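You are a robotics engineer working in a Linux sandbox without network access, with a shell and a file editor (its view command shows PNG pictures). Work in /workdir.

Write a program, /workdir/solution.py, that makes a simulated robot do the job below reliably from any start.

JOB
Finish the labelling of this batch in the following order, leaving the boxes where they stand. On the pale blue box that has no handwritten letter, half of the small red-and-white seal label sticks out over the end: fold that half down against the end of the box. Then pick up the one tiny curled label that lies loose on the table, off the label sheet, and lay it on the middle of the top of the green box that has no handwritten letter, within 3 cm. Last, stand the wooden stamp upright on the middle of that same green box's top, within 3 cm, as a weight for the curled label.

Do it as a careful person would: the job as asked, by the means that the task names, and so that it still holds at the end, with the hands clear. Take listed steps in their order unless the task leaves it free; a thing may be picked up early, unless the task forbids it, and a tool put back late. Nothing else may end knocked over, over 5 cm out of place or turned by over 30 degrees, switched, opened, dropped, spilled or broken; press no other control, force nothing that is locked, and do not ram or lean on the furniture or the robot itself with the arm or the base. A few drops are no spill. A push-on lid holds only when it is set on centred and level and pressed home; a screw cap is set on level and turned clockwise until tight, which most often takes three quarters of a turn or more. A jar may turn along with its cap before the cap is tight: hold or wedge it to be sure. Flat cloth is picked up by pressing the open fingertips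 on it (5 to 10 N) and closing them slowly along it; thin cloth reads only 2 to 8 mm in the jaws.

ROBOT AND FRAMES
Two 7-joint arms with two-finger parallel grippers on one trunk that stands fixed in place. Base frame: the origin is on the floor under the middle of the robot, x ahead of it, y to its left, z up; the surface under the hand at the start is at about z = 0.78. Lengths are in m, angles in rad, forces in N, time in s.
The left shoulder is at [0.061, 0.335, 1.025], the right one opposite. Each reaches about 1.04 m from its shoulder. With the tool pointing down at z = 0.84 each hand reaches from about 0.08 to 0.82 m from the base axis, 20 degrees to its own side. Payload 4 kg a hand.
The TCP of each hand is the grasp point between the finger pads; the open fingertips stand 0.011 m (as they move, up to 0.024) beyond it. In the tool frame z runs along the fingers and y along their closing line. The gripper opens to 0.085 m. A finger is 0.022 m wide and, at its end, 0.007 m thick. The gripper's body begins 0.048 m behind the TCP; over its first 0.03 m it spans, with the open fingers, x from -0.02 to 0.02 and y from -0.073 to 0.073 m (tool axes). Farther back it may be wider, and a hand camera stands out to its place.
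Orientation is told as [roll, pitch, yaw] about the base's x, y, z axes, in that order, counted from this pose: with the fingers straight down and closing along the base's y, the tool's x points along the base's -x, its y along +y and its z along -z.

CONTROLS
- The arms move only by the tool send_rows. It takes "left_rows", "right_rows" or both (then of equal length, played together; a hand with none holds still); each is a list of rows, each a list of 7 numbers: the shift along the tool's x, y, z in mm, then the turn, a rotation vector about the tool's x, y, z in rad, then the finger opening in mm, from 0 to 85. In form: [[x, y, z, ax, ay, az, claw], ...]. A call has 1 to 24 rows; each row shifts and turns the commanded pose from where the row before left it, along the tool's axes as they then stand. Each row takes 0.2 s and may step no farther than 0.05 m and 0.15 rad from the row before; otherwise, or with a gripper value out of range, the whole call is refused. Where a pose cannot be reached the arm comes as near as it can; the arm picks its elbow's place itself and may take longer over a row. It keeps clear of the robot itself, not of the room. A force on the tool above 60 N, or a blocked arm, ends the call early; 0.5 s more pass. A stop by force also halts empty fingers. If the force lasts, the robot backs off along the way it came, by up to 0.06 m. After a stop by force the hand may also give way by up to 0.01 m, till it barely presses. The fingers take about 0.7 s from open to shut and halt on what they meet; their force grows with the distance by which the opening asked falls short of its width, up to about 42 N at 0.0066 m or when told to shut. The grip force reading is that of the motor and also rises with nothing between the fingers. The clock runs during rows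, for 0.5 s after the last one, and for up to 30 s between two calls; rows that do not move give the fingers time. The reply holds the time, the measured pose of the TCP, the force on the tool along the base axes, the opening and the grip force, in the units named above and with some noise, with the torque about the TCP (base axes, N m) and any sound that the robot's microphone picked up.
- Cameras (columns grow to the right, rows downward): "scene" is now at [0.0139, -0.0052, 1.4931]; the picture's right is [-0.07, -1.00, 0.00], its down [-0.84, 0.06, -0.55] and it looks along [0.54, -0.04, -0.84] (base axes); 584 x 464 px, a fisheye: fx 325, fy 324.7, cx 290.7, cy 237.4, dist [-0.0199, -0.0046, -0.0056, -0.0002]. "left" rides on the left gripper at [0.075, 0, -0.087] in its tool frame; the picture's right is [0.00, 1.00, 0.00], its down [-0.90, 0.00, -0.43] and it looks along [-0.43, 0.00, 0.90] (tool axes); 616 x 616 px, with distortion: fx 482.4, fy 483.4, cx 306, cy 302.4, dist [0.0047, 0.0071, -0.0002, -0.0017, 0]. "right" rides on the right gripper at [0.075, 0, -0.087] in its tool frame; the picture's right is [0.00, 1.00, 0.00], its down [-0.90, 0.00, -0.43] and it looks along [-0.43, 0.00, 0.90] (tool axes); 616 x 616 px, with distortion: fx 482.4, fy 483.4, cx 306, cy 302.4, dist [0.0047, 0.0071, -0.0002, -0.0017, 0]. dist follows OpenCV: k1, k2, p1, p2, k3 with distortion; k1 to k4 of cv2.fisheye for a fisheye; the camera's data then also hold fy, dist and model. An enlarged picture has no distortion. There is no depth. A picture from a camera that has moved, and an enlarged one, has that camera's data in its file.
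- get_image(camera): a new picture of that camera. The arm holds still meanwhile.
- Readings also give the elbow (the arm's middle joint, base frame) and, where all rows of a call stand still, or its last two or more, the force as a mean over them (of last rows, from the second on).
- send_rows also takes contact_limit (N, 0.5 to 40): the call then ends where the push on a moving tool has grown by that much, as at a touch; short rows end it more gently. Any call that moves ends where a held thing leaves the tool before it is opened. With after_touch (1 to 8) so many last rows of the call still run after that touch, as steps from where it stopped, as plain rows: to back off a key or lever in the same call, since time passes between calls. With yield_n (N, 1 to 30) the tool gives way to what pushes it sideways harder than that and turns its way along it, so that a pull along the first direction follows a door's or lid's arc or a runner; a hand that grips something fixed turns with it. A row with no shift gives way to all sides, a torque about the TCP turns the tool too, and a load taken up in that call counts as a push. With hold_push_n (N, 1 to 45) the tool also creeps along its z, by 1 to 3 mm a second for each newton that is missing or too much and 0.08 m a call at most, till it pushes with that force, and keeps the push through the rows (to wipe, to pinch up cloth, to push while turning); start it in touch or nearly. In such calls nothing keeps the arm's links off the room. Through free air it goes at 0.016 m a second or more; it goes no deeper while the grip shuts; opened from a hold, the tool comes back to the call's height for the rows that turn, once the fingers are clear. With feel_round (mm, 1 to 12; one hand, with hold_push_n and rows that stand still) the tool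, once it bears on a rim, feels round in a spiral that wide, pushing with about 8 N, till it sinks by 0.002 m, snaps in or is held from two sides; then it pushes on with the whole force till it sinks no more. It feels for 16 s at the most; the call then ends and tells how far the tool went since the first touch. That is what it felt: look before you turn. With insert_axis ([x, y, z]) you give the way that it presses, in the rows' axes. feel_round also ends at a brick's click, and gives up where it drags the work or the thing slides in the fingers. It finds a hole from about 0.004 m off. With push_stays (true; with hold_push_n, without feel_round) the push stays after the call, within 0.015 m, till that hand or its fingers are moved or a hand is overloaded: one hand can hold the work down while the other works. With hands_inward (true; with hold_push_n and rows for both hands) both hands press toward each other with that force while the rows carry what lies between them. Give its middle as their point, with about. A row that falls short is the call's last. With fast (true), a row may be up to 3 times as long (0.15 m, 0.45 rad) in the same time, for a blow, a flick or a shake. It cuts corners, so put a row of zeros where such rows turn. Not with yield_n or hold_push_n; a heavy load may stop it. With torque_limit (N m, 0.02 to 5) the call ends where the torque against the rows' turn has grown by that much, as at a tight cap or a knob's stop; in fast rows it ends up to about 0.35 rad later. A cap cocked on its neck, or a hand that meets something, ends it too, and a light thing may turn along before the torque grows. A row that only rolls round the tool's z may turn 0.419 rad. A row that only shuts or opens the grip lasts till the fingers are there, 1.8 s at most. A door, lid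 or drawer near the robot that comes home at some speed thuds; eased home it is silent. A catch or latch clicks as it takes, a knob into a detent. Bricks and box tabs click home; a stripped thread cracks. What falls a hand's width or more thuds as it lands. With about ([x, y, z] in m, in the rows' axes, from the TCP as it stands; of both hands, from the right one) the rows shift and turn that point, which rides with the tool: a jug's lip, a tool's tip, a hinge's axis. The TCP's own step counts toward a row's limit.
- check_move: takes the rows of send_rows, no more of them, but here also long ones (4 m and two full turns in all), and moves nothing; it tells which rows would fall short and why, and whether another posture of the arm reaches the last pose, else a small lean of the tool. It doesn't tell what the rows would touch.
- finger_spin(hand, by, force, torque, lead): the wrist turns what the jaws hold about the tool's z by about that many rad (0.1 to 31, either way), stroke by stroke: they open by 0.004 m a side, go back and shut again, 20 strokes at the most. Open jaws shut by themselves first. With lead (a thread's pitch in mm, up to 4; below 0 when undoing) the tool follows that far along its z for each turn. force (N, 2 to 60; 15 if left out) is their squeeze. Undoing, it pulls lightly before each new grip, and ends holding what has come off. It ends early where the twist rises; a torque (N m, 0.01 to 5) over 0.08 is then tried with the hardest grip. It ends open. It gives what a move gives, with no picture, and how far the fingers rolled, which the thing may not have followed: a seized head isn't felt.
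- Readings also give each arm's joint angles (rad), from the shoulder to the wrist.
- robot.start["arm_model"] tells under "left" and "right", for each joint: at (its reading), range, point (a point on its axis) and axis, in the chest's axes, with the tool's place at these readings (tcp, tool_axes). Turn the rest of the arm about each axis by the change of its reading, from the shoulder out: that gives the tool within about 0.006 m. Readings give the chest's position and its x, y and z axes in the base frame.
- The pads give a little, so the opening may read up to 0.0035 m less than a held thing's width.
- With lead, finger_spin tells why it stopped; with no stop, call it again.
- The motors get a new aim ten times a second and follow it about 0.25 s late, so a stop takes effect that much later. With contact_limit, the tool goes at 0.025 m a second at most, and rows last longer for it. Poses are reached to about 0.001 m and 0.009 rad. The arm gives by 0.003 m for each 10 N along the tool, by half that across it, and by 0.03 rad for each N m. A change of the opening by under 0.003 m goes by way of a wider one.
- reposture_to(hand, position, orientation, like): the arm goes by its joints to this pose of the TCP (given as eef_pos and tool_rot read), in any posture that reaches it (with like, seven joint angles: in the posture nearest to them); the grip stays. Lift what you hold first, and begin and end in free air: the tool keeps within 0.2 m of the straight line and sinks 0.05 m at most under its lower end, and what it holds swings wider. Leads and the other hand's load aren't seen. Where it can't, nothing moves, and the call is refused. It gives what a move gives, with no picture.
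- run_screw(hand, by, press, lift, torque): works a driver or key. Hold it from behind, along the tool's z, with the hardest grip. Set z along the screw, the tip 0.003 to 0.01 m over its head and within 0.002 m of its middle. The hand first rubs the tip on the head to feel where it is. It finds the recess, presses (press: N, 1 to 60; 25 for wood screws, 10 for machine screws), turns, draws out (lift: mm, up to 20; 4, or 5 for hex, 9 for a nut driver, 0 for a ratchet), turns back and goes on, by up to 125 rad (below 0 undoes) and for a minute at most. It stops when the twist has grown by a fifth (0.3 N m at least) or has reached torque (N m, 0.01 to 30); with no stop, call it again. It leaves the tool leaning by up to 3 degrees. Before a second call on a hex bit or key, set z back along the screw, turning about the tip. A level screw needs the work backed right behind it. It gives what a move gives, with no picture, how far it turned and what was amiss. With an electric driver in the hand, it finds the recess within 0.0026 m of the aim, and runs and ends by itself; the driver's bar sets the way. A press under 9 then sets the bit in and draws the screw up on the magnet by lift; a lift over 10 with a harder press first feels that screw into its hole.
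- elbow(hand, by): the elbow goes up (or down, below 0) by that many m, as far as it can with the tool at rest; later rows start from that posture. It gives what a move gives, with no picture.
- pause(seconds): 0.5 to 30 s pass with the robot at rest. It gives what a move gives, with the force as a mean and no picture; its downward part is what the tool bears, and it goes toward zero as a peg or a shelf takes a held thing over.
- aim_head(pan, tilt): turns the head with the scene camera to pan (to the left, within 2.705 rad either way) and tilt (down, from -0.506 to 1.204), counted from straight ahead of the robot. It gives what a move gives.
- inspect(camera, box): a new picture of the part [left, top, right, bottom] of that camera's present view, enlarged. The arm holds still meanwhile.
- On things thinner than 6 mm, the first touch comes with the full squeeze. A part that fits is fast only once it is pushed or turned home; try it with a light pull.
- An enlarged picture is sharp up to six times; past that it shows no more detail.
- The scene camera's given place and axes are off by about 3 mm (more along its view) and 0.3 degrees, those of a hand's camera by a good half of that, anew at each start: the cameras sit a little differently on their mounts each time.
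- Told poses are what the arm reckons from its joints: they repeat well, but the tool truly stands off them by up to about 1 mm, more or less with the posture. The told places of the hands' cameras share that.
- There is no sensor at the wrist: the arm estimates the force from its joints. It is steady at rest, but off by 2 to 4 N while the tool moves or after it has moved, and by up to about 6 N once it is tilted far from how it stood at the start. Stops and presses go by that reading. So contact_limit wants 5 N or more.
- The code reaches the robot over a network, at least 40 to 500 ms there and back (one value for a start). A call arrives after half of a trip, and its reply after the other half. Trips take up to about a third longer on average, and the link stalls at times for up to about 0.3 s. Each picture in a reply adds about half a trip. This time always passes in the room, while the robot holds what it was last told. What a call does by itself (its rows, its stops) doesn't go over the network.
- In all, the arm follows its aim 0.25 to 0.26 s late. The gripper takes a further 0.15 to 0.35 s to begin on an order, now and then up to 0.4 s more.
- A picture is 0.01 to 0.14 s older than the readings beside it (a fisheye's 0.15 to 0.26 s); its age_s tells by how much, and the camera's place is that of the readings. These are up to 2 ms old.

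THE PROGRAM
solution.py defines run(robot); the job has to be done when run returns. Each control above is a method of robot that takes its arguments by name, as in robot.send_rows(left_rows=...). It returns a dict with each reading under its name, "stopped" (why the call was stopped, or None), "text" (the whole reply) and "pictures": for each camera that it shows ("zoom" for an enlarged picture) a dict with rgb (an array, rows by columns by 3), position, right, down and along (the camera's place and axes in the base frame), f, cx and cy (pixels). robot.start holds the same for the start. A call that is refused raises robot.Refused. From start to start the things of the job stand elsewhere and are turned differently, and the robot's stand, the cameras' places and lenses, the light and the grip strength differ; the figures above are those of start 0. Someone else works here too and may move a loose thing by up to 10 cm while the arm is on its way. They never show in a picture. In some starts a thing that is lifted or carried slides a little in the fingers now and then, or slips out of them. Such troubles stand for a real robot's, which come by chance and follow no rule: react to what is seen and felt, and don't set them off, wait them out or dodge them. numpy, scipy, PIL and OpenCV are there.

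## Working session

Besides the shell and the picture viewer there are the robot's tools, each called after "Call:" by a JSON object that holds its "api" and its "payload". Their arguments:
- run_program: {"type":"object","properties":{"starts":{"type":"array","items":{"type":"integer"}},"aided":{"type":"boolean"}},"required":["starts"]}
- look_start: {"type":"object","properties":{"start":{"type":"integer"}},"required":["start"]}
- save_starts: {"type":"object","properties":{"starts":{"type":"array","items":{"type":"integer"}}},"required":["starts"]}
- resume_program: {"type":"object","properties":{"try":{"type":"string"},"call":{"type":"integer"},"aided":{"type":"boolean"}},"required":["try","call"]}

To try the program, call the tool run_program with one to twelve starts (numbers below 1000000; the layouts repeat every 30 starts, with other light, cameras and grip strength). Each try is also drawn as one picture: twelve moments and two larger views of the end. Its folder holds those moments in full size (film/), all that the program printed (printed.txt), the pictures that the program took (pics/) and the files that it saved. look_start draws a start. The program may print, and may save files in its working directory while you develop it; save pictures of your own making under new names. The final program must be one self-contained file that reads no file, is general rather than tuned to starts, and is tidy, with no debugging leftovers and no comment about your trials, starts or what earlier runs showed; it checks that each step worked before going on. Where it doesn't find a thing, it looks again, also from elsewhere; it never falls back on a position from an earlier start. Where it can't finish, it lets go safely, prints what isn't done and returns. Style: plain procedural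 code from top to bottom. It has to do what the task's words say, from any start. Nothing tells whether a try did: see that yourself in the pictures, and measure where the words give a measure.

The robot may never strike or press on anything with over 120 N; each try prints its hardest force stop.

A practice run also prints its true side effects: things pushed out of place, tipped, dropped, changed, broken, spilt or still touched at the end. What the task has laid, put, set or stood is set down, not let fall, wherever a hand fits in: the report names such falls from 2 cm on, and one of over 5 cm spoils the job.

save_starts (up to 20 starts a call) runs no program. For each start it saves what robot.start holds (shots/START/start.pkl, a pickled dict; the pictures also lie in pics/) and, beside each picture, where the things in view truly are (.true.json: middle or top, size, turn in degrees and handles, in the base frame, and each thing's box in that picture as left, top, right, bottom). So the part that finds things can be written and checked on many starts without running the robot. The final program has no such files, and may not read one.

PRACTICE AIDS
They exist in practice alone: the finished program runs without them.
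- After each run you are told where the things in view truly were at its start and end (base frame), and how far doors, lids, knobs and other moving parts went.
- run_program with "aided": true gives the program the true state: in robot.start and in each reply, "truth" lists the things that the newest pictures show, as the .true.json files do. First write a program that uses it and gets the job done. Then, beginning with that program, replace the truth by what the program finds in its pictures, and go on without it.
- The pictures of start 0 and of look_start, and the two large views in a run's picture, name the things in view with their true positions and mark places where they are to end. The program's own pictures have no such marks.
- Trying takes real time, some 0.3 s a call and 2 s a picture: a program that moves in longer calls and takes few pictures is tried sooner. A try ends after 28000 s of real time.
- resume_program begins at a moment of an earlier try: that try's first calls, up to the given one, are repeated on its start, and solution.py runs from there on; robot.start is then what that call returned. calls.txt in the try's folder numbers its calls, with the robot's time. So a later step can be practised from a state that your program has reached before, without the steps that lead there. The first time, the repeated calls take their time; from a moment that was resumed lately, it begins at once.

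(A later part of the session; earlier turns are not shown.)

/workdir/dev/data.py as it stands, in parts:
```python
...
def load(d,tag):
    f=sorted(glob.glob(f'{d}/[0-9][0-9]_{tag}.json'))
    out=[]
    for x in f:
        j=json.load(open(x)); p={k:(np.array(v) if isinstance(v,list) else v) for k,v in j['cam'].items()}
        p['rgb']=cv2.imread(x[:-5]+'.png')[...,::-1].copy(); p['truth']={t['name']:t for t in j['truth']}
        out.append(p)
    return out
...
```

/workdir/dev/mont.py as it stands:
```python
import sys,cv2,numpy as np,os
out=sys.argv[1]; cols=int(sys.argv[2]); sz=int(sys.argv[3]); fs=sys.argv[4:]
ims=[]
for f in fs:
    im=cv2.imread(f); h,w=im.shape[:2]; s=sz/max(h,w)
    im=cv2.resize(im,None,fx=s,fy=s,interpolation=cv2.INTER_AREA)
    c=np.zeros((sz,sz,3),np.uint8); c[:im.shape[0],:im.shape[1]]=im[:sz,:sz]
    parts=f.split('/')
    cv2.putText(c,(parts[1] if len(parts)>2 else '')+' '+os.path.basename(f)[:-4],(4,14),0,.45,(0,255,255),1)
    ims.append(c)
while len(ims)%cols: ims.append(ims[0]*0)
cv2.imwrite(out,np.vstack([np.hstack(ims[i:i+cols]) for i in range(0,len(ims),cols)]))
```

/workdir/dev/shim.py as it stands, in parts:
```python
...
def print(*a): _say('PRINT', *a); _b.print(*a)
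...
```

Call:
{"api": "resume_program", "payload": {"try": "018_start5", "call": 42}}

```text
start 5: the program ran to its end; ended at 80 s after 16 calls; force stops 0; side effects: none; picture: runs/019_start5/film.png
truly, at the start (base frame, m): seal end of the loosely sealed speaker box middle [0.807, -0.321, 0.907], turned to 22.0 degrees (shut 0.0, open 90.0); curled stray label middle [0.738, 0.078, 0.78], turned 115.0 degrees; face of the half-sealed charger box top [0.716, -0.02, 0.816], turned 2.0 degrees; rubber stamp middle [0.501, -0.324, 0.819], turned -90.0 degrees; half-sealed charger box middle [0.716, -0.02, 0.798], turned 2.0 degrees; curled stray label end middle [0.744, 0.081, 0.784], turned to -64.0 degrees (shut 0.0, open 90.0); flap of the half-sealed charger box middle [0.719, -0.094, 0.797], turned to 0.0 degrees (shut 0.0, open 70.0); seal label middle [0.721, -0.096, 0.785], turned 2.0 degrees; seal label middle [0.798, -0.108, 0.82], turned -83.0 degrees; flap of the sealed charger box marked c middle [0.802, -0.122, 0.832], turned to 0.0 degrees (shut 0.0, open 70.0); seal end of the sealed charger box marked b middle [0.801, -0.119, 0.816], turned to 90.3 degrees (shut 0.0, open 90.0); seal label middle [0.796, -0.119, 0.811], turned 97.0 degrees; label sheet middle [0.806, 0.125, 0.78], turned -83.0 degrees; flap of the sealed charger box marked b middle [0.798, -0.119, 0.799], turned to 0.0 degrees (shut 0.0, open 70.0); seal label middle [0.807, -0.232, 0.899], turned 94.0 degrees; seal end of the sealed speaker box marked f middle [0.811, -0.232, 0.903], turned to 90.0 degrees (shut 0.0, open 90.0)
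truly, at the end (base frame, m): face of the half-sealed charger box top [0.716, -0.02, 0.816], turned 2.0 degrees; rubber stamp middle [0.501, -0.324, 0.819], turned -90.0 degrees; label sheet middle [0.806, 0.125, 0.78], turned -83.0 degrees; rear flap of the half-sealed charger box middle [0.713, 0.054, 0.796], turned to 0.0 degrees (shut 0.0, open 70.0); curled stray label end middle [0.758, 0.17, 0.784], turned to -99.9 degrees (shut 0.0, open 90.0); second strip of backing paper middle [0.838, 0.129, 0.78], turned to -4.0 degrees (shut 0.0, open 100.0); end of the label in the sixth column of the first  middle [0.851, 0.125, 0.781], turned to -0.0 degrees (shut 0.0, open 90.0); end of the label in the fifth column of the first  middle [0.849, 0.138, 0.781], turned to -0.0 degrees (shut 0.0, open 90.0); end of the label in the fourth column of the first middle [0.847, 0.151, 0.781], turned to -0.0 degrees (shut 0.0, open 90.0); label in the sixth column of the first row middle [0.859, 0.126, 0.781], turned -83.0 degrees; label in the fifth column of the first row middle [0.858, 0.139, 0.781], turned -83.0 degrees; end of the label in the third column of the first  middle [0.845, 0.165, 0.781], turned to -0.0 degrees (shut 0.0, open 90.0); third strip of backing paper middle [0.864, 0.133, 0.78], turned to 0.0 degrees (shut 0.0, open 100.0); label in the fourth column of the first row middle [0.856, 0.152, 0.781], turned -83.0 degrees; end of the label in the second column of the first middle [0.844, 0.178, 0.781], turned to -0.0 degrees (shut 0.0, open 90.0); label in the third column of the first row middle [0.854, 0.166, 0.781], turned -83.0 degrees
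truly, parts that move: seal end of the loosely sealed speaker box turns from 0 (shut) to 90 (open) degrees: 22 at the start, 22 to 22 on the way, 22 at the end; curled stray label end turns from 0 (shut) to 90 (open) degrees: -64 at the start, -99.9 to -64 on the way, -99.9 at the end; flap of the half-sealed charger box turns from 0 (shut) to 70 (open) degrees: 0 at the start, 0 to 0 on the way, 0 at the end; flap of the sealed charger box marked c turns from 0 (shut) to 70 (open) degrees: 0 at the start, 0 to 0 on the way, 0 at the end; seal end of the sealed charger box marked b turns from 0 (shut) to 90 (open) degrees: 90.3 at the start, 90.3 to 90.3 on the way, 90.3 at the end; flap of the sealed charger box marked b turns from 0 (shut) to 70 (open) degrees: 0 at the start, 0 to 0 on the way, 0 at the end; seal end of the sealed speaker box marked f turns from 0 (shut) to 90 (open) degrees: 90 at the start, 90 to 90 on the way, 90 at the end; flap of the loosely sealed speaker box turns from 0 (shut) to 70 (open) degrees: -0 at the start, -0 to -0 on the way, -0 at the end
```

```bash
cd /workdir && ls runs/018_start5/pics | grep png | tr '\n' ' ' | cut -c100-330; echo; ls runs/019_start5/pics | grep png | tr '\n' ' '; python3 dev/mont.py v/a.png 4 400 $(ls runs/018_start5/pics/04[2-9]*.png runs/018_start5/pics/05[0-2]*.png 2>/dev/null| tail -4) $(ls runs/019_start5/pics/*.png | tail -9 | head -4)
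```

```text
eft.png 017_zoom.png 023_left.png 024_zoom.png 040_left.png 042_left.png 043_zoom.png 047_left.png 048_zoom.png 060_left.png 062_left.png 064_left.png 065_zoom.png 070_left.png 071_zoom.png 077_scene.png 078_zoom.png 079_zoom.png 0

054_left.png 055_zoom.png 058_zoom.png 060_zoom.png 062_zoom.png 065_zoom.png 067_zoom.png 069_zoom.png 072_zoom.png 
```

View /workdir/v/a.png

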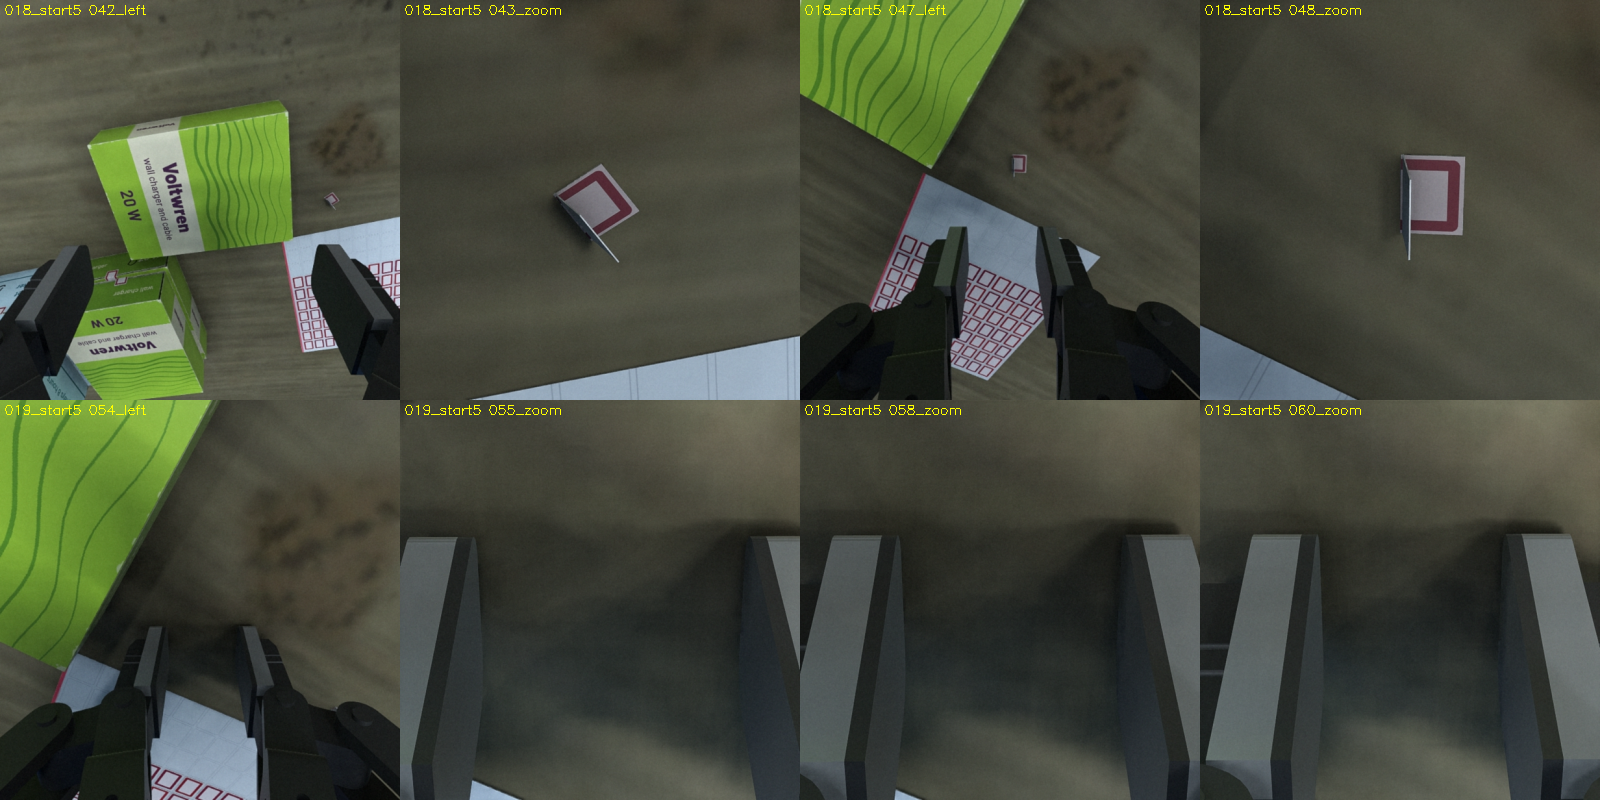

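```bash
cd /workdir && python3 - <<'E'
import glob,json,numpy as np
o=[]
for n in range(30):
    T={}
    for f in glob.glob(f'shots/{n}/pics/*.true.json'):
        j=json.load(open(f)); T.update({t['name']:t for t in (j if isinstance(j,list) else j['things'])})
    s=T.get('rubber stamp',{}).get('centre'); l=T.get('curled stray label',{}).get('centre')
    if s and l: o.append((round(float(np.hypot(s[0]-l[0],s[1]-l[1])),3),n,np.round(np.array(s[:2])-l[:2],3).tolist(),s[:2]))
for x in sorted(o)[:12]: print(x)
print(len(o))
E
```

```text
(0.171, 3, [-0.136, -0.103], [0.502, 0.075])
(0.172, 14, [-0.148, -0.087], [0.49, 0.091])
(0.237, 1, [-0.211, -0.108], [0.377, 0.02])
(0.246, 16, [-0.028, -0.244], [0.61, -0.116])
(0.249, 24, [-0.216, -0.124], [0.372, 0.154])
(0.262, 18, [-0.121, -0.232], [0.517, -0.154])
(0.27, 20, [-0.056, -0.264], [0.532, 0.014])
(0.281, 19, [-0.232, -0.158], [0.406, 0.07])
(0.309, 6, [-0.276, -0.138], [0.462, -0.06])
(0.312, 25, [-0.01, -0.312], [0.728, -0.134])
(0.315, 7, [-0.253, -0.188], [0.335, -0.109])
(0.327, 8, [-0.092, -0.314], [0.596, -0.236])
30
```

```bash
cd /workdir && cat dev/build.sh && wc -l dev/p_*.py && cat dev/p_head.py dev/p_see.py
```

```text
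cd /workdir
cat dev/p_head.py dev/p_see.py dev/p_find.py dev/p_move.py dev/p_job.py > solution.py
[ "$1" = final ] || cat dev/shim.py >> solution.py
python3 -m pyflakes solution.py 2>/dev/null || python3 -m py_compile solution.py
wc -l solution.py
  104 dev/p_find.py
   53 dev/p_head.py
  348 dev/p_job.py
  237 dev/p_move.py
  232 dev/p_see.py
  974 total
"""Fold the loose seal, lay the curled label on the unmarked green box, and weight it with the stamp.

Things are found by colour and measured by fitting their outlines to the pictures. Heights that
matter are felt by touch. Each step is checked in a new picture and repeated if it did not work.
Lengths are in m and angles in rad, but finger openings ("claw") are in mm.
"""
import cv2
import numpy as np
from scipy.optimize import minimize
from scipy.spatial.transform import Rotation

UP = np.array([0.0, 0.0, 1.0])
TABLE = 0.78
TABLE_TINTS = np.array([0.0, -0.21])

# The robot.
SIDE = {"left": 1, "right": -1}
SHOULDER = {"left": np.array([0.061, 0.335, 1.025]), "right": np.array([0.061, -0.335, 1.025])}
POINTING_DOWN = np.diag([-1.0, 1.0, -1.0])
CAMERA_PLACE = np.array([0.075, 0.0, -0.087])    # in the tool frame
CAMERA_ALONG = np.array([-0.43, 0.0, 0.903])
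WRIST = 0.31                                     # from the TCP back to the wrist
REACH = 0.71                                     # shoulder to wrist, with the elbow still bent
TIPS = np.array([0.0, 0.0, 0.024])               # the nearly shut fingertips, in the tool frame
EMPTY_GRIP = 0.00015                             # shut fingers with paper between them read more
FINGER_WIDTH, FINGER_THICKNESS = 0.022, 0.007
CLEAR_HEIGHT = 0.94                              # the hand passes over everything on the table
SWING_HEIGHT = 1.03                              # the same, for moves by the joints

# The things.
GREEN_BOX = np.array([0.151, 0.117, 0.0355])
GREEN_BAND = (0.006, 0.0485)                     # the cream band, along the box from its middle
BLUE_BOX = np.array([0.133, 0.083, 0.0615])
BLUE_TOPS = TABLE + BLUE_BOX[2] * np.array([1, 2])
LEAST_INK = 25e-6                                # the least area of a handwritten letter
LABEL_HALF, LABEL_WIDTH = 0.009, 0.012
FOLDED = 0.25                                    # the greatest slope of a seal that lies down
FRAME_OUTER, FRAME_INNER = (0.0083, 0.00545), (0.0066, 0.0038)    # red frame: length, half width
STAMP_BASE = np.array([0.062, 0.032, 0.018])
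KNOB_HEIGHT, KNOB_RADIUS, NECK_RADIUS = 0.0615, 0.0162, 0.008

# The job.
NEAR_MIDDLE = 0.016                              # what is accepted, of the 3 cm that are allowed
ATTEMPTS = 8

# For each hand: the commanded place, rotation and claw, and whether it holds a thing.
hands = {}


class Trouble(Exception):
    """A step did not go as planned."""


# ---------------------------------------------------------------- geometry of pictures

def ahead(heading):
    return np.array([np.cos(heading), np.sin(heading), 0.0])


def across(heading):
    return np.array([-np.sin(heading), np.cos(heading), 0.0])


def fisheye_radius(angle, k):
    return angle * (1 + k[0] * angle ** 2 + k[1] * angle ** 4 + k[2] * angle ** 6 + k[3] * angle ** 8)


def project(pic, points):
    """Pixels of points in the base frame. The slight distortion of the hand cameras is left out."""
    offset = np.asarray(points) - pic["position"]
    x, y, z = offset @ pic["right"], offset @ pic["down"], offset @ pic["along"]
    if pic.get("model") == "fisheye":
        radius = np.maximum(np.hypot(x, y), 1e-9)
        scale = fisheye_radius(np.arctan2(radius, z), pic["dist"]) / radius
    else:
        scale = 1 / np.maximum(z, 0.01)
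    return np.stack([pic["cx"] + pic["f"] * x * scale, pic["cy"] + pic.get("fy", pic["f"]) * y * scale], -1)


def ray(pic, pixel):
    x, y, z = (pixel[0] - pic["cx"]) / pic["f"], (pixel[1] - pic["cy"]) / pic.get("fy", pic["f"]), 1.0
    if pic.get("model") == "fisheye":
        angles = np.linspace(0, 1.3, 200)
        radius = max(np.hypot(x, y), 1e-6)
        z = radius / np.tan(np.interp(radius, fisheye_radius(angles, pic["dist"]), angles))
    direction = x * pic["right"] + y * pic["down"] + z * pic["along"]
    return direction / np.linalg.norm(direction)


def on_level(pic, pixel, z):
    """The point at height z that a pixel shows."""
    direction = ray(pic, pixel)
    return pic["position"] + direction * (z - pic["position"][2]) / min(direction[2], -1e-3)


def pixels_per_metre(pic, point):
    return pic["f"] / np.linalg.norm(point - pic["position"])


def on_work_area(point):
    return 0.2 < point[0] < 1.05 and abs(point[1]) < 0.65


def flatten(pic, origin, axis_u, axis_v, span_u, span_v):
    """A flat face of a thing, seen squarely at 2 px a mm, with each pixel's place on the face."""
    u, v = np.meshgrid(np.arange(*span_u, 0.0005), np.arange(*span_v, 0.0005))
    pixels = project(pic, origin + u[..., None] * axis_u + v[..., None] * axis_v).astype(np.float32)
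    return cv2.remap(pic["rgb"], pixels, None, cv2.INTER_LINEAR, borderMode=cv2.BORDER_REPLICATE), u, v


# ---------------------------------------------------------------- colours

def tints(pic):
    """Red and blue against green, as log ratios, which are blind to light and shade."""
    rgb = cv2.GaussianBlur(pic["rgb"].astype(np.float32), (0, 0), 0.8) + 4
    return np.log(rgb[..., 0] / rgb[..., 1]), np.log(rgb[..., 2] / rgb[..., 1]), rgb.max(axis=2) > 18


def colour_cast(pic):
    """How far the table's tints in this picture are off their usual values."""
    red, blue, lit = tints(pic)
    spots = [(x, y, TABLE) for x in np.arange(0.35, 0.9, 0.01) for y in np.arange(-0.5, 0.5, 0.01)]
    u, v = project(pic, spots).T.astype(int)
    inside = (u >= 0) & (u < lit.shape[1]) & (v >= 0) & (v < lit.shape[0])
    u, v = u[inside], v[inside]
    off = np.stack([red[v, u], blue[v, u]], axis=1) - TABLE_TINTS
    off = off[lit[v, u] & (np.abs(off) < 0.15).all(axis=1)]
    return np.median(off, axis=0) if len(off) > 30 else np.zeros(2)


def with_masks(pic, cast):
    """The picture with a mask for each colour that matters."""
    red, blue, lit = tints(pic)
    red, blue = red - cast[0], blue - cast[1]
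    return dict(pic, cast=cast, masks={
        "red": lit & (red > 0.3) & (blue > -0.12) & (red - blue > 0.15),
        "pink": lit & (red > 0.05) & (red + blue > 0.07) & (red - blue > -0.05),
        "green": lit & (red < -0.1) & (blue < -0.6),
        "pale": lit & (red < -0.06) & (red > -0.5) & (blue > -0.06) & (blue < 0.35),
        "wood": lit & (red > 0.12) & (blue < -0.22) & (red - blue > 0.42),
        "table": (np.abs(red) < 0.15) & (blue < -0.08) & (blue > -0.45),
    })


def blobs(mask, gap, least):
    """The patches of a mask, with gaps of that many pixels bridged: (mask, middle, size) each."""
    bridged = cv2.morphologyEx(mask.astype(np.uint8), cv2.MORPH_CLOSE, np.ones((gap, gap), np.uint8))
    count, names, stats, middles = cv2.connectedComponentsWithStats(bridged)
    return [((names == i) & mask, middles[i], max(stats[i, 2:4]))
            for i in np.argsort(-stats[:, 4]) if i > 0 and stats[i, 4] >= least]


def red_marks(pic, shade, level):
    """Label-sized red patches at about this height, with the shares of the colours round them."""
    masks = pic["masks"]
    height, width = masks[shade].shape
    rows, columns = np.mgrid[:height, :width]
    gap = int(0.002 * pixels_per_metre(pic, on_level(pic, (width / 2, height / 2), level))) + 3
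    marks = []
    for mask, middle, size in blobs(masks[shade], gap, 12):
        place = on_level(pic, middle, level)
        whole = not (mask[[0, -1]].any() or mask[:, [0, -1]].any())
        scale = pixels_per_metre(pic, place)
        if whole and on_work_area(place) and 0.008 < size / scale < 0.028:
            distance = np.hypot(columns - middle[0], rows - middle[1])
            ring = (distance > 0.7 * size) & (distance < 1.2 * size)
            shares = {name: masks[name][ring].mean() for name in ("pale", "green", "table", "pink")}
            marks.append(dict(shares, mask=mask, pixel=middle, place=place, area=mask.sum() / scale ** 2))
    return marks


def ink_area(flat, channel, darker_than, where):
    """The area of strokes that are much darker than the card round them, on a flattened face."""
    shade = cv2.GaussianBlur(flat[..., channel].astype(np.float32), (0, 0), 1.0)
    card = cv2.morphologyEx(shade, cv2.MORPH_CLOSE, np.ones((21, 21), np.uint8))
    return np.count_nonzero((shade < darker_than * card) & where) * 0.0005 ** 2


# ---------------------------------------------------------------- outlines and their fit
# An outline is a list of convex parts: (corners, 1 if it has the thing's colour or 0 if it is blank).

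def face(origin, axis_u, axis_v, span_u, span_v, shade=1):
    """A rectangle that faces along axis_u x axis_v."""
    corners = [origin + span_u[i] * axis_u + span_v[j] * axis_v for i, j in ((0, 0), (1, 0), (1, 1), (0, 1))]
    return np.array(corners), shade


def label_halves(heading, slopes):
    """The axes of a label's halves, which leave the fold at these slopes."""
    return [(np.cos(slope) * ahead(heading) + np.sin(slope) * UP, side * across(heading))
            for slope, side in zip(slopes, (-1, 1))]


def red_frame(fold, halves):
    (length, width), (inner_length, inner_width) = FRAME_OUTER, FRAME_INNER
    strips = [((0, length), (inner_width, width)), ((0, length), (-width, -inner_width)),
              ((inner_length, length), (-width, width))]
    return [face(fold, *axes, *strip) for axes in halves for strip in strips]


def seal_outline(values):
    """A seal with one half on a box's end: x, y, z of the fold, heading into the box, free half's slope."""
    return red_frame(values[:3], label_halves(values[3], (-np.pi / 2, values[4])))


def curled_outline(values):
    """A label with one half lying flat: x, y, z of the fold, heading to the raised half, its slope."""
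    halves = label_halves(values[3], (np.pi, values[4]))
    way, side = halves[1]
    back = face(values[:3], way, -side, (0, LABEL_HALF), (-LABEL_WIDTH / 2, LABEL_WIDTH / 2), shade=0)
    return red_frame(values[:3], halves) + [back]


def green_outline(values):
    """The green faces of a pile of boxes on the table: x, y, z of its top's middle, heading."""
    top, along, side = values[:3], ahead(values[3]), across(values[3])
    half_length, half_width = GREEN_BOX[:2] / 2
    width, height = (-half_width, half_width), (TABLE - top[2], 0)
    faces = [face(top + half_length * along, side, UP, width, height),
             face(top - half_length * along, UP, side, height, width)]
    for span in ((-half_length, GREEN_BAND[0]), (GREEN_BAND[1], half_length)):
        faces += [face(top, along, side, span, width), face(top - half_width * side, along, UP, span, height),
                  face(top + half_width * side, UP, along, height, span)]
    return faces


def stamp_outline(values):
    """An upright stamp: x, y, z of its sole's middle, heading of its long side."""
    foot = values[:3]
    half_length, half_width = STAMP_BASE[:2] / 2
    around = np.linspace(0, 2 * np.pi, 16, endpoint=False)
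    circle = np.stack([np.cos(around), np.sin(around), 0 * around], axis=1)
    neck = [foot + NECK_RADIUS * circle + z * UP for z in (STAMP_BASE[2], KNOB_HEIGHT)]
    knob = [foot + KNOB_RADIUS * np.cos(a) * circle + (KNOB_HEIGHT + KNOB_RADIUS * np.sin(a)) * UP
            for a in np.linspace(-1.4, 1.4, 9)]
    base = [face(foot + z * UP, ahead(values[3]), across(values[3]), (-half_length, half_length),
                 (-half_width, half_width))[0] for z in (0.004, STAMP_BASE[2])]
    return [(np.vstack(solid), 1) for solid in (base, neck, knob)]


def draw(pic, parts, shape):
    """The mask of an outline's parts: convex solids, and faces as far as they are turned to the camera."""
    drawn = np.zeros(shape, np.uint8)
    for corners, shade in parts:
        pixels = np.clip(project(pic, corners) * 16, -1e5, 1e5).astype(np.int32)
        if len(corners) > 4 or cv2.contourArea(pixels, oriented=True) < 0:
            cv2.fillConvexPoly(drawn, cv2.convexHull(pixels), shade, shift=4)
    return drawn


def cut_out(pic, mask, margin=25):
    """A view for fitting: the part of a picture round a mask, and that part of the mask."""
    left, top, width, height = cv2.boundingRect(mask.astype(np.uint8))
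    left, top, right, bottom = max(left - margin, 0), max(top - margin, 0), left + width + margin, top + height + margin
    return dict(pic, cx=pic["cx"] - left, cy=pic["cy"] - top), mask[top:bottom, left:right].astype(np.uint8)


def match(parts, views):
    """How well an outline covers the masks of all views, from 0 to 1."""
    scores = []
    for pic, mask in views:
        drawn = draw(pic, parts, mask.shape)
        scores.append(2 * cv2.countNonZero(drawn & mask) / (cv2.countNonZero(drawn) + cv2.countNonZero(mask) + 1))
    return np.mean(scores)


def fit(outline, views, guesses, steps, keep=3):
    """The values with which an outline matches the views best, and that match.

    The best few guesses are refined. Each row of steps is a way in which the values may change.
    """
    steps = np.array(steps, float)
    if steps.ndim == 1:
        steps = np.diag(steps)[steps != 0]
    corners = np.vstack([np.zeros(len(steps)), np.eye(len(steps))])
    results = []
    for values in sorted(np.array(guesses, float), key=lambda guess: -match(outline(guess), views))[:keep]:
        for size in (1.0, -0.5, 0.25):
            result = minimize(lambda u: -match(outline(values + u @ steps), views), corners[0], method="Nelder-Mead",
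                              options={"initial_simplex": size * corners, "xatol": 0.03, "fatol": 1e-3, "maxfev": 250})
            values = values + result.x @ steps
        results.append((values, -result.fun))
    return max(results, key=lambda item: item[1])
```

```bash
cd /workdir && cat dev/p_find.py
```

```text
# ---------------------------------------------------------------- things in a picture

def middle_of(mask):
    moments = cv2.moments(mask.astype(np.uint8))
    return np.array([moments["m10"], moments["m01"]]) / max(moments["m00"], 1)


def centred(outline, values, view):
    """The values, shifted at their height so that the outline lies on the middle of the view's mask."""
    pic, mask = view
    wanted = on_level(pic, middle_of(mask), values[2])
    values = np.array([*wanted, *values[3:]])
    for _ in range(2):
        values[:3] += wanted - on_level(pic, middle_of(draw(pic, outline(values), mask.shape)), values[2])
    return values


def measure_seal(pic, mark, levels):
    view = cut_out(pic, mark["mask"])
    line_of_sight = ray(pic, mark["pixel"])
    facing = np.arctan2(line_of_sight[1], line_of_sight[0])
    guesses = [centred(seal_outline, (0, 0, z, facing + turn, slope), view)
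               for z in levels for turn in np.arange(-1.2, 1.3, 0.15) for slope in (0, 0.4, 0.8, 1.2, 1.6)]
    return fit(seal_outline, [view], guesses, (0.0006, 0.0006, 0, 0.08, 0.2))


def measure_label(pic, mark, level):
    view = cut_out(pic, mark["mask"])
    guesses = [centred(curled_outline, (0, 0, level, heading, slope), view)
               for heading in np.arange(0, 2 * np.pi, 0.15) for slope in (0.2, 0.7, 1.1, 1.5, 1.9)]
    return fit(curled_outline, [view], guesses, (0.0006, 0.0006, 0, 0.08, 0.2), keep=5)


def seal_box_ink(pic, seal):
    """The area of black strokes on the end of the box that bears this seal. Its print is teal."""
    flat, u, v = flatten(pic, seal[:3], across(seal[3]), -UP, (-0.034, 0.034), (0.006, 0.05))
    return ink_area(flat, 2, 0.45, (np.abs(u) > 0.008) | (v > 0.011))


def measure_green(pic, mask, tops):
    """The pile of green boxes that fits the mask best, given some places where its top may be."""
    view = cut_out(pic, mask)
    guesses = [(*top, heading) for top in tops for heading in np.arange(0, 2 * np.pi, np.pi / 8)]
    return fit(green_outline, [view], guesses, (0.008, 0.008, 0, 0.15), keep=6)[0]


def green_piles(pic):
    """The piles of green boxes in a picture, each taken out of the mask when it has been fitted."""
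    mask = np.zeros_like(pic["masks"]["green"])
    for patch, middle, _ in blobs(pic["masks"]["green"], 3, 50):
        if on_work_area(on_level(pic, middle, TABLE)):
            mask |= patch
    piles = []
    while mask.any() and len(piles) < 4:
        pixels = np.argwhere(mask)[:, ::-1]
        tops = [on_level(pic, pixel, TABLE + count * GREEN_BOX[2])
                for pixel in pixels[np.linspace(0, len(pixels) - 1, 60).astype(int)] for count in (1, 2)]
        pile = measure_green(pic, mask, tops)
        drawn = draw(pic, green_outline(pile), mask.shape) > 0
        if mask[drawn].mean() < 0.6:
            break
        piles.append(pile)
        mask &= ~drawn
    return piles


def green_box_ink(pic, pile):
    """The area of black strokes on the top of a pile, outside the printed band and wattage."""
    half_length, half_width = GREEN_BOX[:2] / 2 - 0.004
    flat, u, v = flatten(pic, pile[:3], ahead(pile[3]), across(pile[3]),
                         (-half_length, half_length), (-half_width, half_width))
    return ink_area(flat, 1, 0.55, (u < GREEN_BAND[0] - 0.003) | ((u > GREEN_BAND[1] + 0.002) & (np.abs(v) > 0.025)))


def wooden_patches(pic):
    """Patches of the stamp's colour and of about its size, the largest first."""
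    patches = []
    for mask, middle, size in blobs(pic["masks"]["wood"], 5, 40):
        place = on_level(pic, middle, TABLE + 0.04)
        scale = pixels_per_metre(pic, place)
        if on_work_area(place) and 0.03 < size / scale < 0.13 and mask.sum() / scale ** 2 > 0.0007:
            patches.append(mask)
    return patches


def measure_stamp(pic, mask, level):
    view = cut_out(pic, mask)
    guesses = [centred(stamp_outline, (0, 0, level, heading), view) for heading in np.arange(0, np.pi, 0.2)]
    return fit(stamp_outline, [view], guesses, (0.002, 0.002, 0, 0.1), keep=2)


def follow_pile(pic, pile, reach):
    """A pile of green boxes, fitted anew up to that far from where it was last seen."""
    shifts = np.linspace(-reach, reach, 9)
    guesses = [pile + (x, y, 0, 0) for x in shifts for y in shifts]
    return fit(green_outline, [(pic, pic["masks"]["green"].astype(np.uint8))], guesses, (0.005, 0.005, 0, 0.05))[0]


def cover(pic, parts, colour):
    """The share of an outline that has this colour."""
    drawn = draw(pic, parts, pic["rgb"].shape[:2]) > 0
    return np.count_nonzero(pic["masks"][colour] & drawn) / max(np.count_nonzero(drawn), 1)
```

```bash
cd /workdir && cat dev/p_move.py
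```

```text
# ---------------------------------------------------------------- reach and room

def orientation(yaw, pitch=0.0, roll=0.0):
    return Rotation.from_euler("xyz", [roll, pitch, yaw]).as_matrix() @ POINTING_DOWN


def angle_between(rotation, other):
    return Rotation.from_matrix(rotation.T @ other).magnitude()


def nearest_hand(point):
    return "left" if point[1] > -0.04 else "right"


def azimuth(hand, point):
    """The heading from a shoulder to a point."""
    return np.arctan2(point[1] - SHOULDER[hand][1], point[0] - SHOULDER[hand][0])


def wrist_turn(hand, point, yaw):
    """How far a yaw is turned outward from the arm's own heading. The wrist is at ease from 0.3 on."""
    return (SIDE[hand] * (yaw - azimuth(hand, point)) + 0.7) % (2 * np.pi) - 0.7


def turned(hand, point, turn):
    return orientation(azimuth(hand, point) + SIDE[hand] * turn)


def leaned(hand, point, rotation, lean):
    """The rotation with the fingers leaned away from the shoulder."""
    return Rotation.from_rotvec(-lean * across(azimuth(hand, point))).as_matrix() @ rotation


def stretch(hand, place, rotation):
    return np.linalg.norm(place - WRIST * rotation[:, 2] - SHOULDER[hand])


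def reaching(hand, point, rotation, offset):
    """The pose that has a point at this offset in the tool frame, leaned no more than the reach needs."""
    for lean in np.arange(0, 0.9, 0.01):
        tilted = leaned(hand, point, rotation, lean)
        if stretch(hand, point - tilted @ offset, tilted) < REACH:
            return point - tilted @ offset, tilted
    raise Trouble("a place is out of reach")


def raised(hand, place, rotation, height):
    """The place, lifted to at least this height and drawn toward the shoulder till it is within reach."""
    place = np.array([place[0], place[1], max(place[2], height)])
    wrist = place - WRIST * rotation[:, 2] - SHOULDER[hand]
    distance = np.linalg.norm(wrist[:2])
    place[:2] -= wrist[:2] / distance * max(distance - np.sqrt(max(REACH ** 2 - wrist[2] ** 2, 0)), 0)
    return place


def hand_points(place, rotation, claw):
    """Points on the outside of the fingers, the gripper's body and its camera."""
    finger = claw / 2000 + FINGER_THICKNESS
    levels = [(TIPS[2], 0.011, finger), (-0.01, 0.011, finger + 0.01), (-0.048, 0.02, 0.073), (-0.078, 0.04, 0.073)]
    points = [(x * half_x, y * half_y, z) for z, half_x, half_y in levels for x in (-1, 1) for y in (-1, 0, 1)]
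    points += [CAMERA_PLACE + (x, y, 0.02) for x in (-0.02, 0.02) for y in (-0.025, 0.025)]
    return place + np.array(points) @ rotation.T


def clearance(points, piles):
    """The least distance from points to piles of boxes, each given as (top's middle, heading, size)."""
    distances = [1.0]
    for top, heading, size in piles:
        offset = (points - top) @ np.array([ahead(heading), across(heading), UP]).T
        offset[:, :2] = np.abs(offset[:, :2]) - size[:2] / 2
        distances.append(np.linalg.norm(np.maximum(offset, 0), axis=1).min())
    return min(distances)


# ---------------------------------------------------------------- moves

def measured_pose(reading, hand):
    roll, pitch, yaw = reading[hand + "_tool_rot"]
    return np.array(reading[hand + "_eef_pos"]), orientation(yaw, pitch, roll)


def straight_rows(start, rotation, place, end_rotation, claw, step):
    turn = Rotation.from_matrix(rotation.T @ end_rotation).as_rotvec()
    count = int(max(np.linalg.norm(place - start) / step, np.linalg.norm(turn) / 0.12)) + 1
    rows = []
    for _ in range(count):
        rows.append([*map(float, rotation.T @ (place - start) * 1000 / count), *map(float, turn / count), claw])
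        rotation = rotation @ Rotation.from_rotvec(turn / count).as_matrix()
    return rows


def note_pose(hand, reading, place, rotation, tolerance):
    """Keep the commanded pose, unless the arm stands off it. Returns whether the arm got there."""
    here, here_rotation = measured_pose(reading, hand)
    error, angle = np.linalg.norm(here - place), angle_between(here_rotation, rotation)
    hands[hand].update(place=here if error > tolerance else place, rotation=here_rotation if angle > 0.02 else rotation)
    return error < 0.012 and angle < 0.08


def move(robot, hand, place, rotation=None, claw=None, step=0.04, settle=0, touch=None):
    """Go straight to a pose. With touch (N), stop at a contact. Returns the last reading."""
    state = hands[hand]
    start = state["place"]
    rotation = state["rotation"] if rotation is None else rotation
    state["claw"] = claw = state["claw"] if claw is None else claw
    rows = straight_rows(start, state["rotation"], place, rotation, claw, step) + [[0] * 6 + [claw]] * settle
    options = {"contact_limit": touch} if touch else {}
    for first in range(0, len(rows), 24):
        reading = robot.send_rows(**{hand + "_rows": rows[first:first + 24]}, **options)
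        if reading["stopped"]:
            break
    touched = touch and reading["stopped"] and "as much as was asked" in reading["stopped"]
    if touched:
        way = (place - start) / np.linalg.norm(place - start)
        place = start + way * ((measured_pose(reading, hand)[0] - start) @ way)
    arrived = note_pose(hand, reading, place, rotation, 0.002 if settle else 0.005)
    if reading["stopped"] and not touched:
        raise Trouble(reading["stopped"])
    if not arrived:
        raise Trouble("the arm fell short of a pose")
    return reading


def shift(robot, hand, by, **options):
    return move(robot, hand, hands[hand]["place"] + by, **options)


def set_claw(robot, hand, claw):
    return shift(robot, hand, 0, claw=claw, settle=2)


def swing(robot, hand, place, rotation):
    """Go to a pose by the joints, into a posture with the elbow up and no joint near its end."""
    roll, pitch, yaw = Rotation.from_matrix(rotation @ POINTING_DOWN).as_euler("xyz")
    posture = [-SIDE[hand] * azimuth(hand, place) - 0.3, 0.6, -0.5, 1.3, 0.3, 1.2,
               np.pi - 0.4 - wrist_turn(hand, place, yaw)]
    try:
        reading = robot.reposture_to(hand=hand, position=place.tolist(), orientation=[roll, pitch, yaw],
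                                     like=np.clip(posture, -2.8, 2.8).tolist())
    except robot.Refused:
        return
    note_pose(hand, reading, place, rotation, 0.005)


def travel(robot, hand, place, rotation, claw=85, far=False):
    """Bring an empty hand to a pose by a way that leads over everything on the table."""
    here, here_rotation = hands[hand]["place"], hands[hand]["rotation"]
    far = far or np.linalg.norm((place - here)[:2]) > 0.2 or angle_between(rotation, here_rotation) > 1.0
    height = SWING_HEIGHT if far else CLEAR_HEIGHT
    if here[2] < height - 0.002:
        move(robot, hand, raised(hand, here, here_rotation, height))
    if far:
        swing(robot, hand, raised(hand, place, rotation, height), rotation)
    if place[2] < CLEAR_HEIGHT - 0.002:
        move(robot, hand, raised(hand, place, rotation, CLEAR_HEIGHT), rotation, claw)
    move(robot, hand, place, rotation, claw, settle=1)


def park(robot, keep=None):
    """Take the hands, except the one to keep, out of the work area and out of the head's view."""
    for hand, side in SIDE.items():
        place = np.array([0.48, side * 0.56, 1.05])
        if hand != keep and np.linalg.norm(hands[hand]["place"] - place) > 0.02:
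            travel(robot, hand, place, turned(hand, place, 0.4), far=True)


def let_go(robot):
    """After trouble: set down whatever is held, and back off upward."""
    for hand, state in hands.items():
        try:
            width = robot.pause(seconds=0.5)[hand + "_grip_width"] if state["holding"] else 0
            state["holding"] = False
            if width > EMPTY_GRIP:
                shift(robot, hand, (TABLE + 0.015 - state["place"][2]) * UP, step=0.004, touch=6)
                set_claw(robot, hand, min(1000 * width + 24, 85))
            if state["place"][2] < CLEAR_HEIGHT:
                shift(robot, hand, -0.06 * state["rotation"][:, 2], step=0.02)
        except Trouble as trouble:
            print(f"While letting go: {trouble}.")


# ---------------------------------------------------------------- looking

def picture(robot, camera):
    pic = robot.get_image(camera=camera)["pictures"][camera]
    return dict(with_masks(pic, colour_cast(pic)), camera=camera)


def enlarged(robot, pic, point, half):
    """A new picture of the part round a point, which is twice half pixels wide in pic."""
    u, v = np.clip(project(pic, point), half, np.array(pic["rgb"].shape[1::-1]) - half).astype(int).tolist()
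    reply = robot.inspect(camera=pic["camera"], box=[u - half, v - half, u + half, v + half])
    return with_masks(reply["pictures"]["zoom"], pic["cast"])


def look_at(robot, hand, point, distance, rotation=None):
    """A picture by a hand's camera, from at least that far."""
    rotation = turned(hand, point, 0.35) if rotation is None else rotation
    place, rotation = reaching(hand, point, rotation, CAMERA_PLACE + distance * CAMERA_ALONG)
    back = -rotation @ CAMERA_ALONG
    park(robot, keep=hand)
    travel(robot, hand, place + back * max(CLEAR_HEIGHT - place[2], 0) / back[2], rotation)
    return picture(robot, hand)


def search(robot, what, find, *known):
    """Run a finder on the head camera's picture and, failing that, on the hand cameras' from elsewhere."""
    park(robot)
    found = find(robot, picture(robot, "scene"), *known)
    for x, y in ((0.7, 0.15), (0.45, 0.15), (0.7, -0.2), (0.45, -0.2)):
        if found is None:
            spot = np.array([x, y, TABLE])
            found = find(robot, look_at(robot, nearest_hand(spot), spot, 0.42), *known)
    if found is None:
        raise Trouble(f"{what} was not found")
    return found


def marks_in_view(robot, pic, level):
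    """The label-sized red marks that a camera sees. The head's picture is enlarged piece by piece."""
    pieces = [pic]
    if pic["camera"] == "scene":
        pieces = [enlarged(robot, pic, np.array([x, y, TABLE]), 70) for x in (0.8, 0.48) for y in (-0.3, 0, 0.3)]
    marks = [mark for piece in pieces for mark in red_marks(piece, "pink", level)]
    distinct = []
    for mark in sorted(marks, key=lambda mark: -mark["area"]):
        if all(np.linalg.norm(mark["place"] - other["place"]) > 0.012 for other in distinct):
            distinct.append(mark)
    return distinct


def mark_near(pic, point, within):
    """The largest red mark that lies near a point, if there is one."""
    marks = red_marks(pic, "red", point[2])
    return next((mark for mark in marks if np.linalg.norm(mark["place"] - point) < within), None)
```

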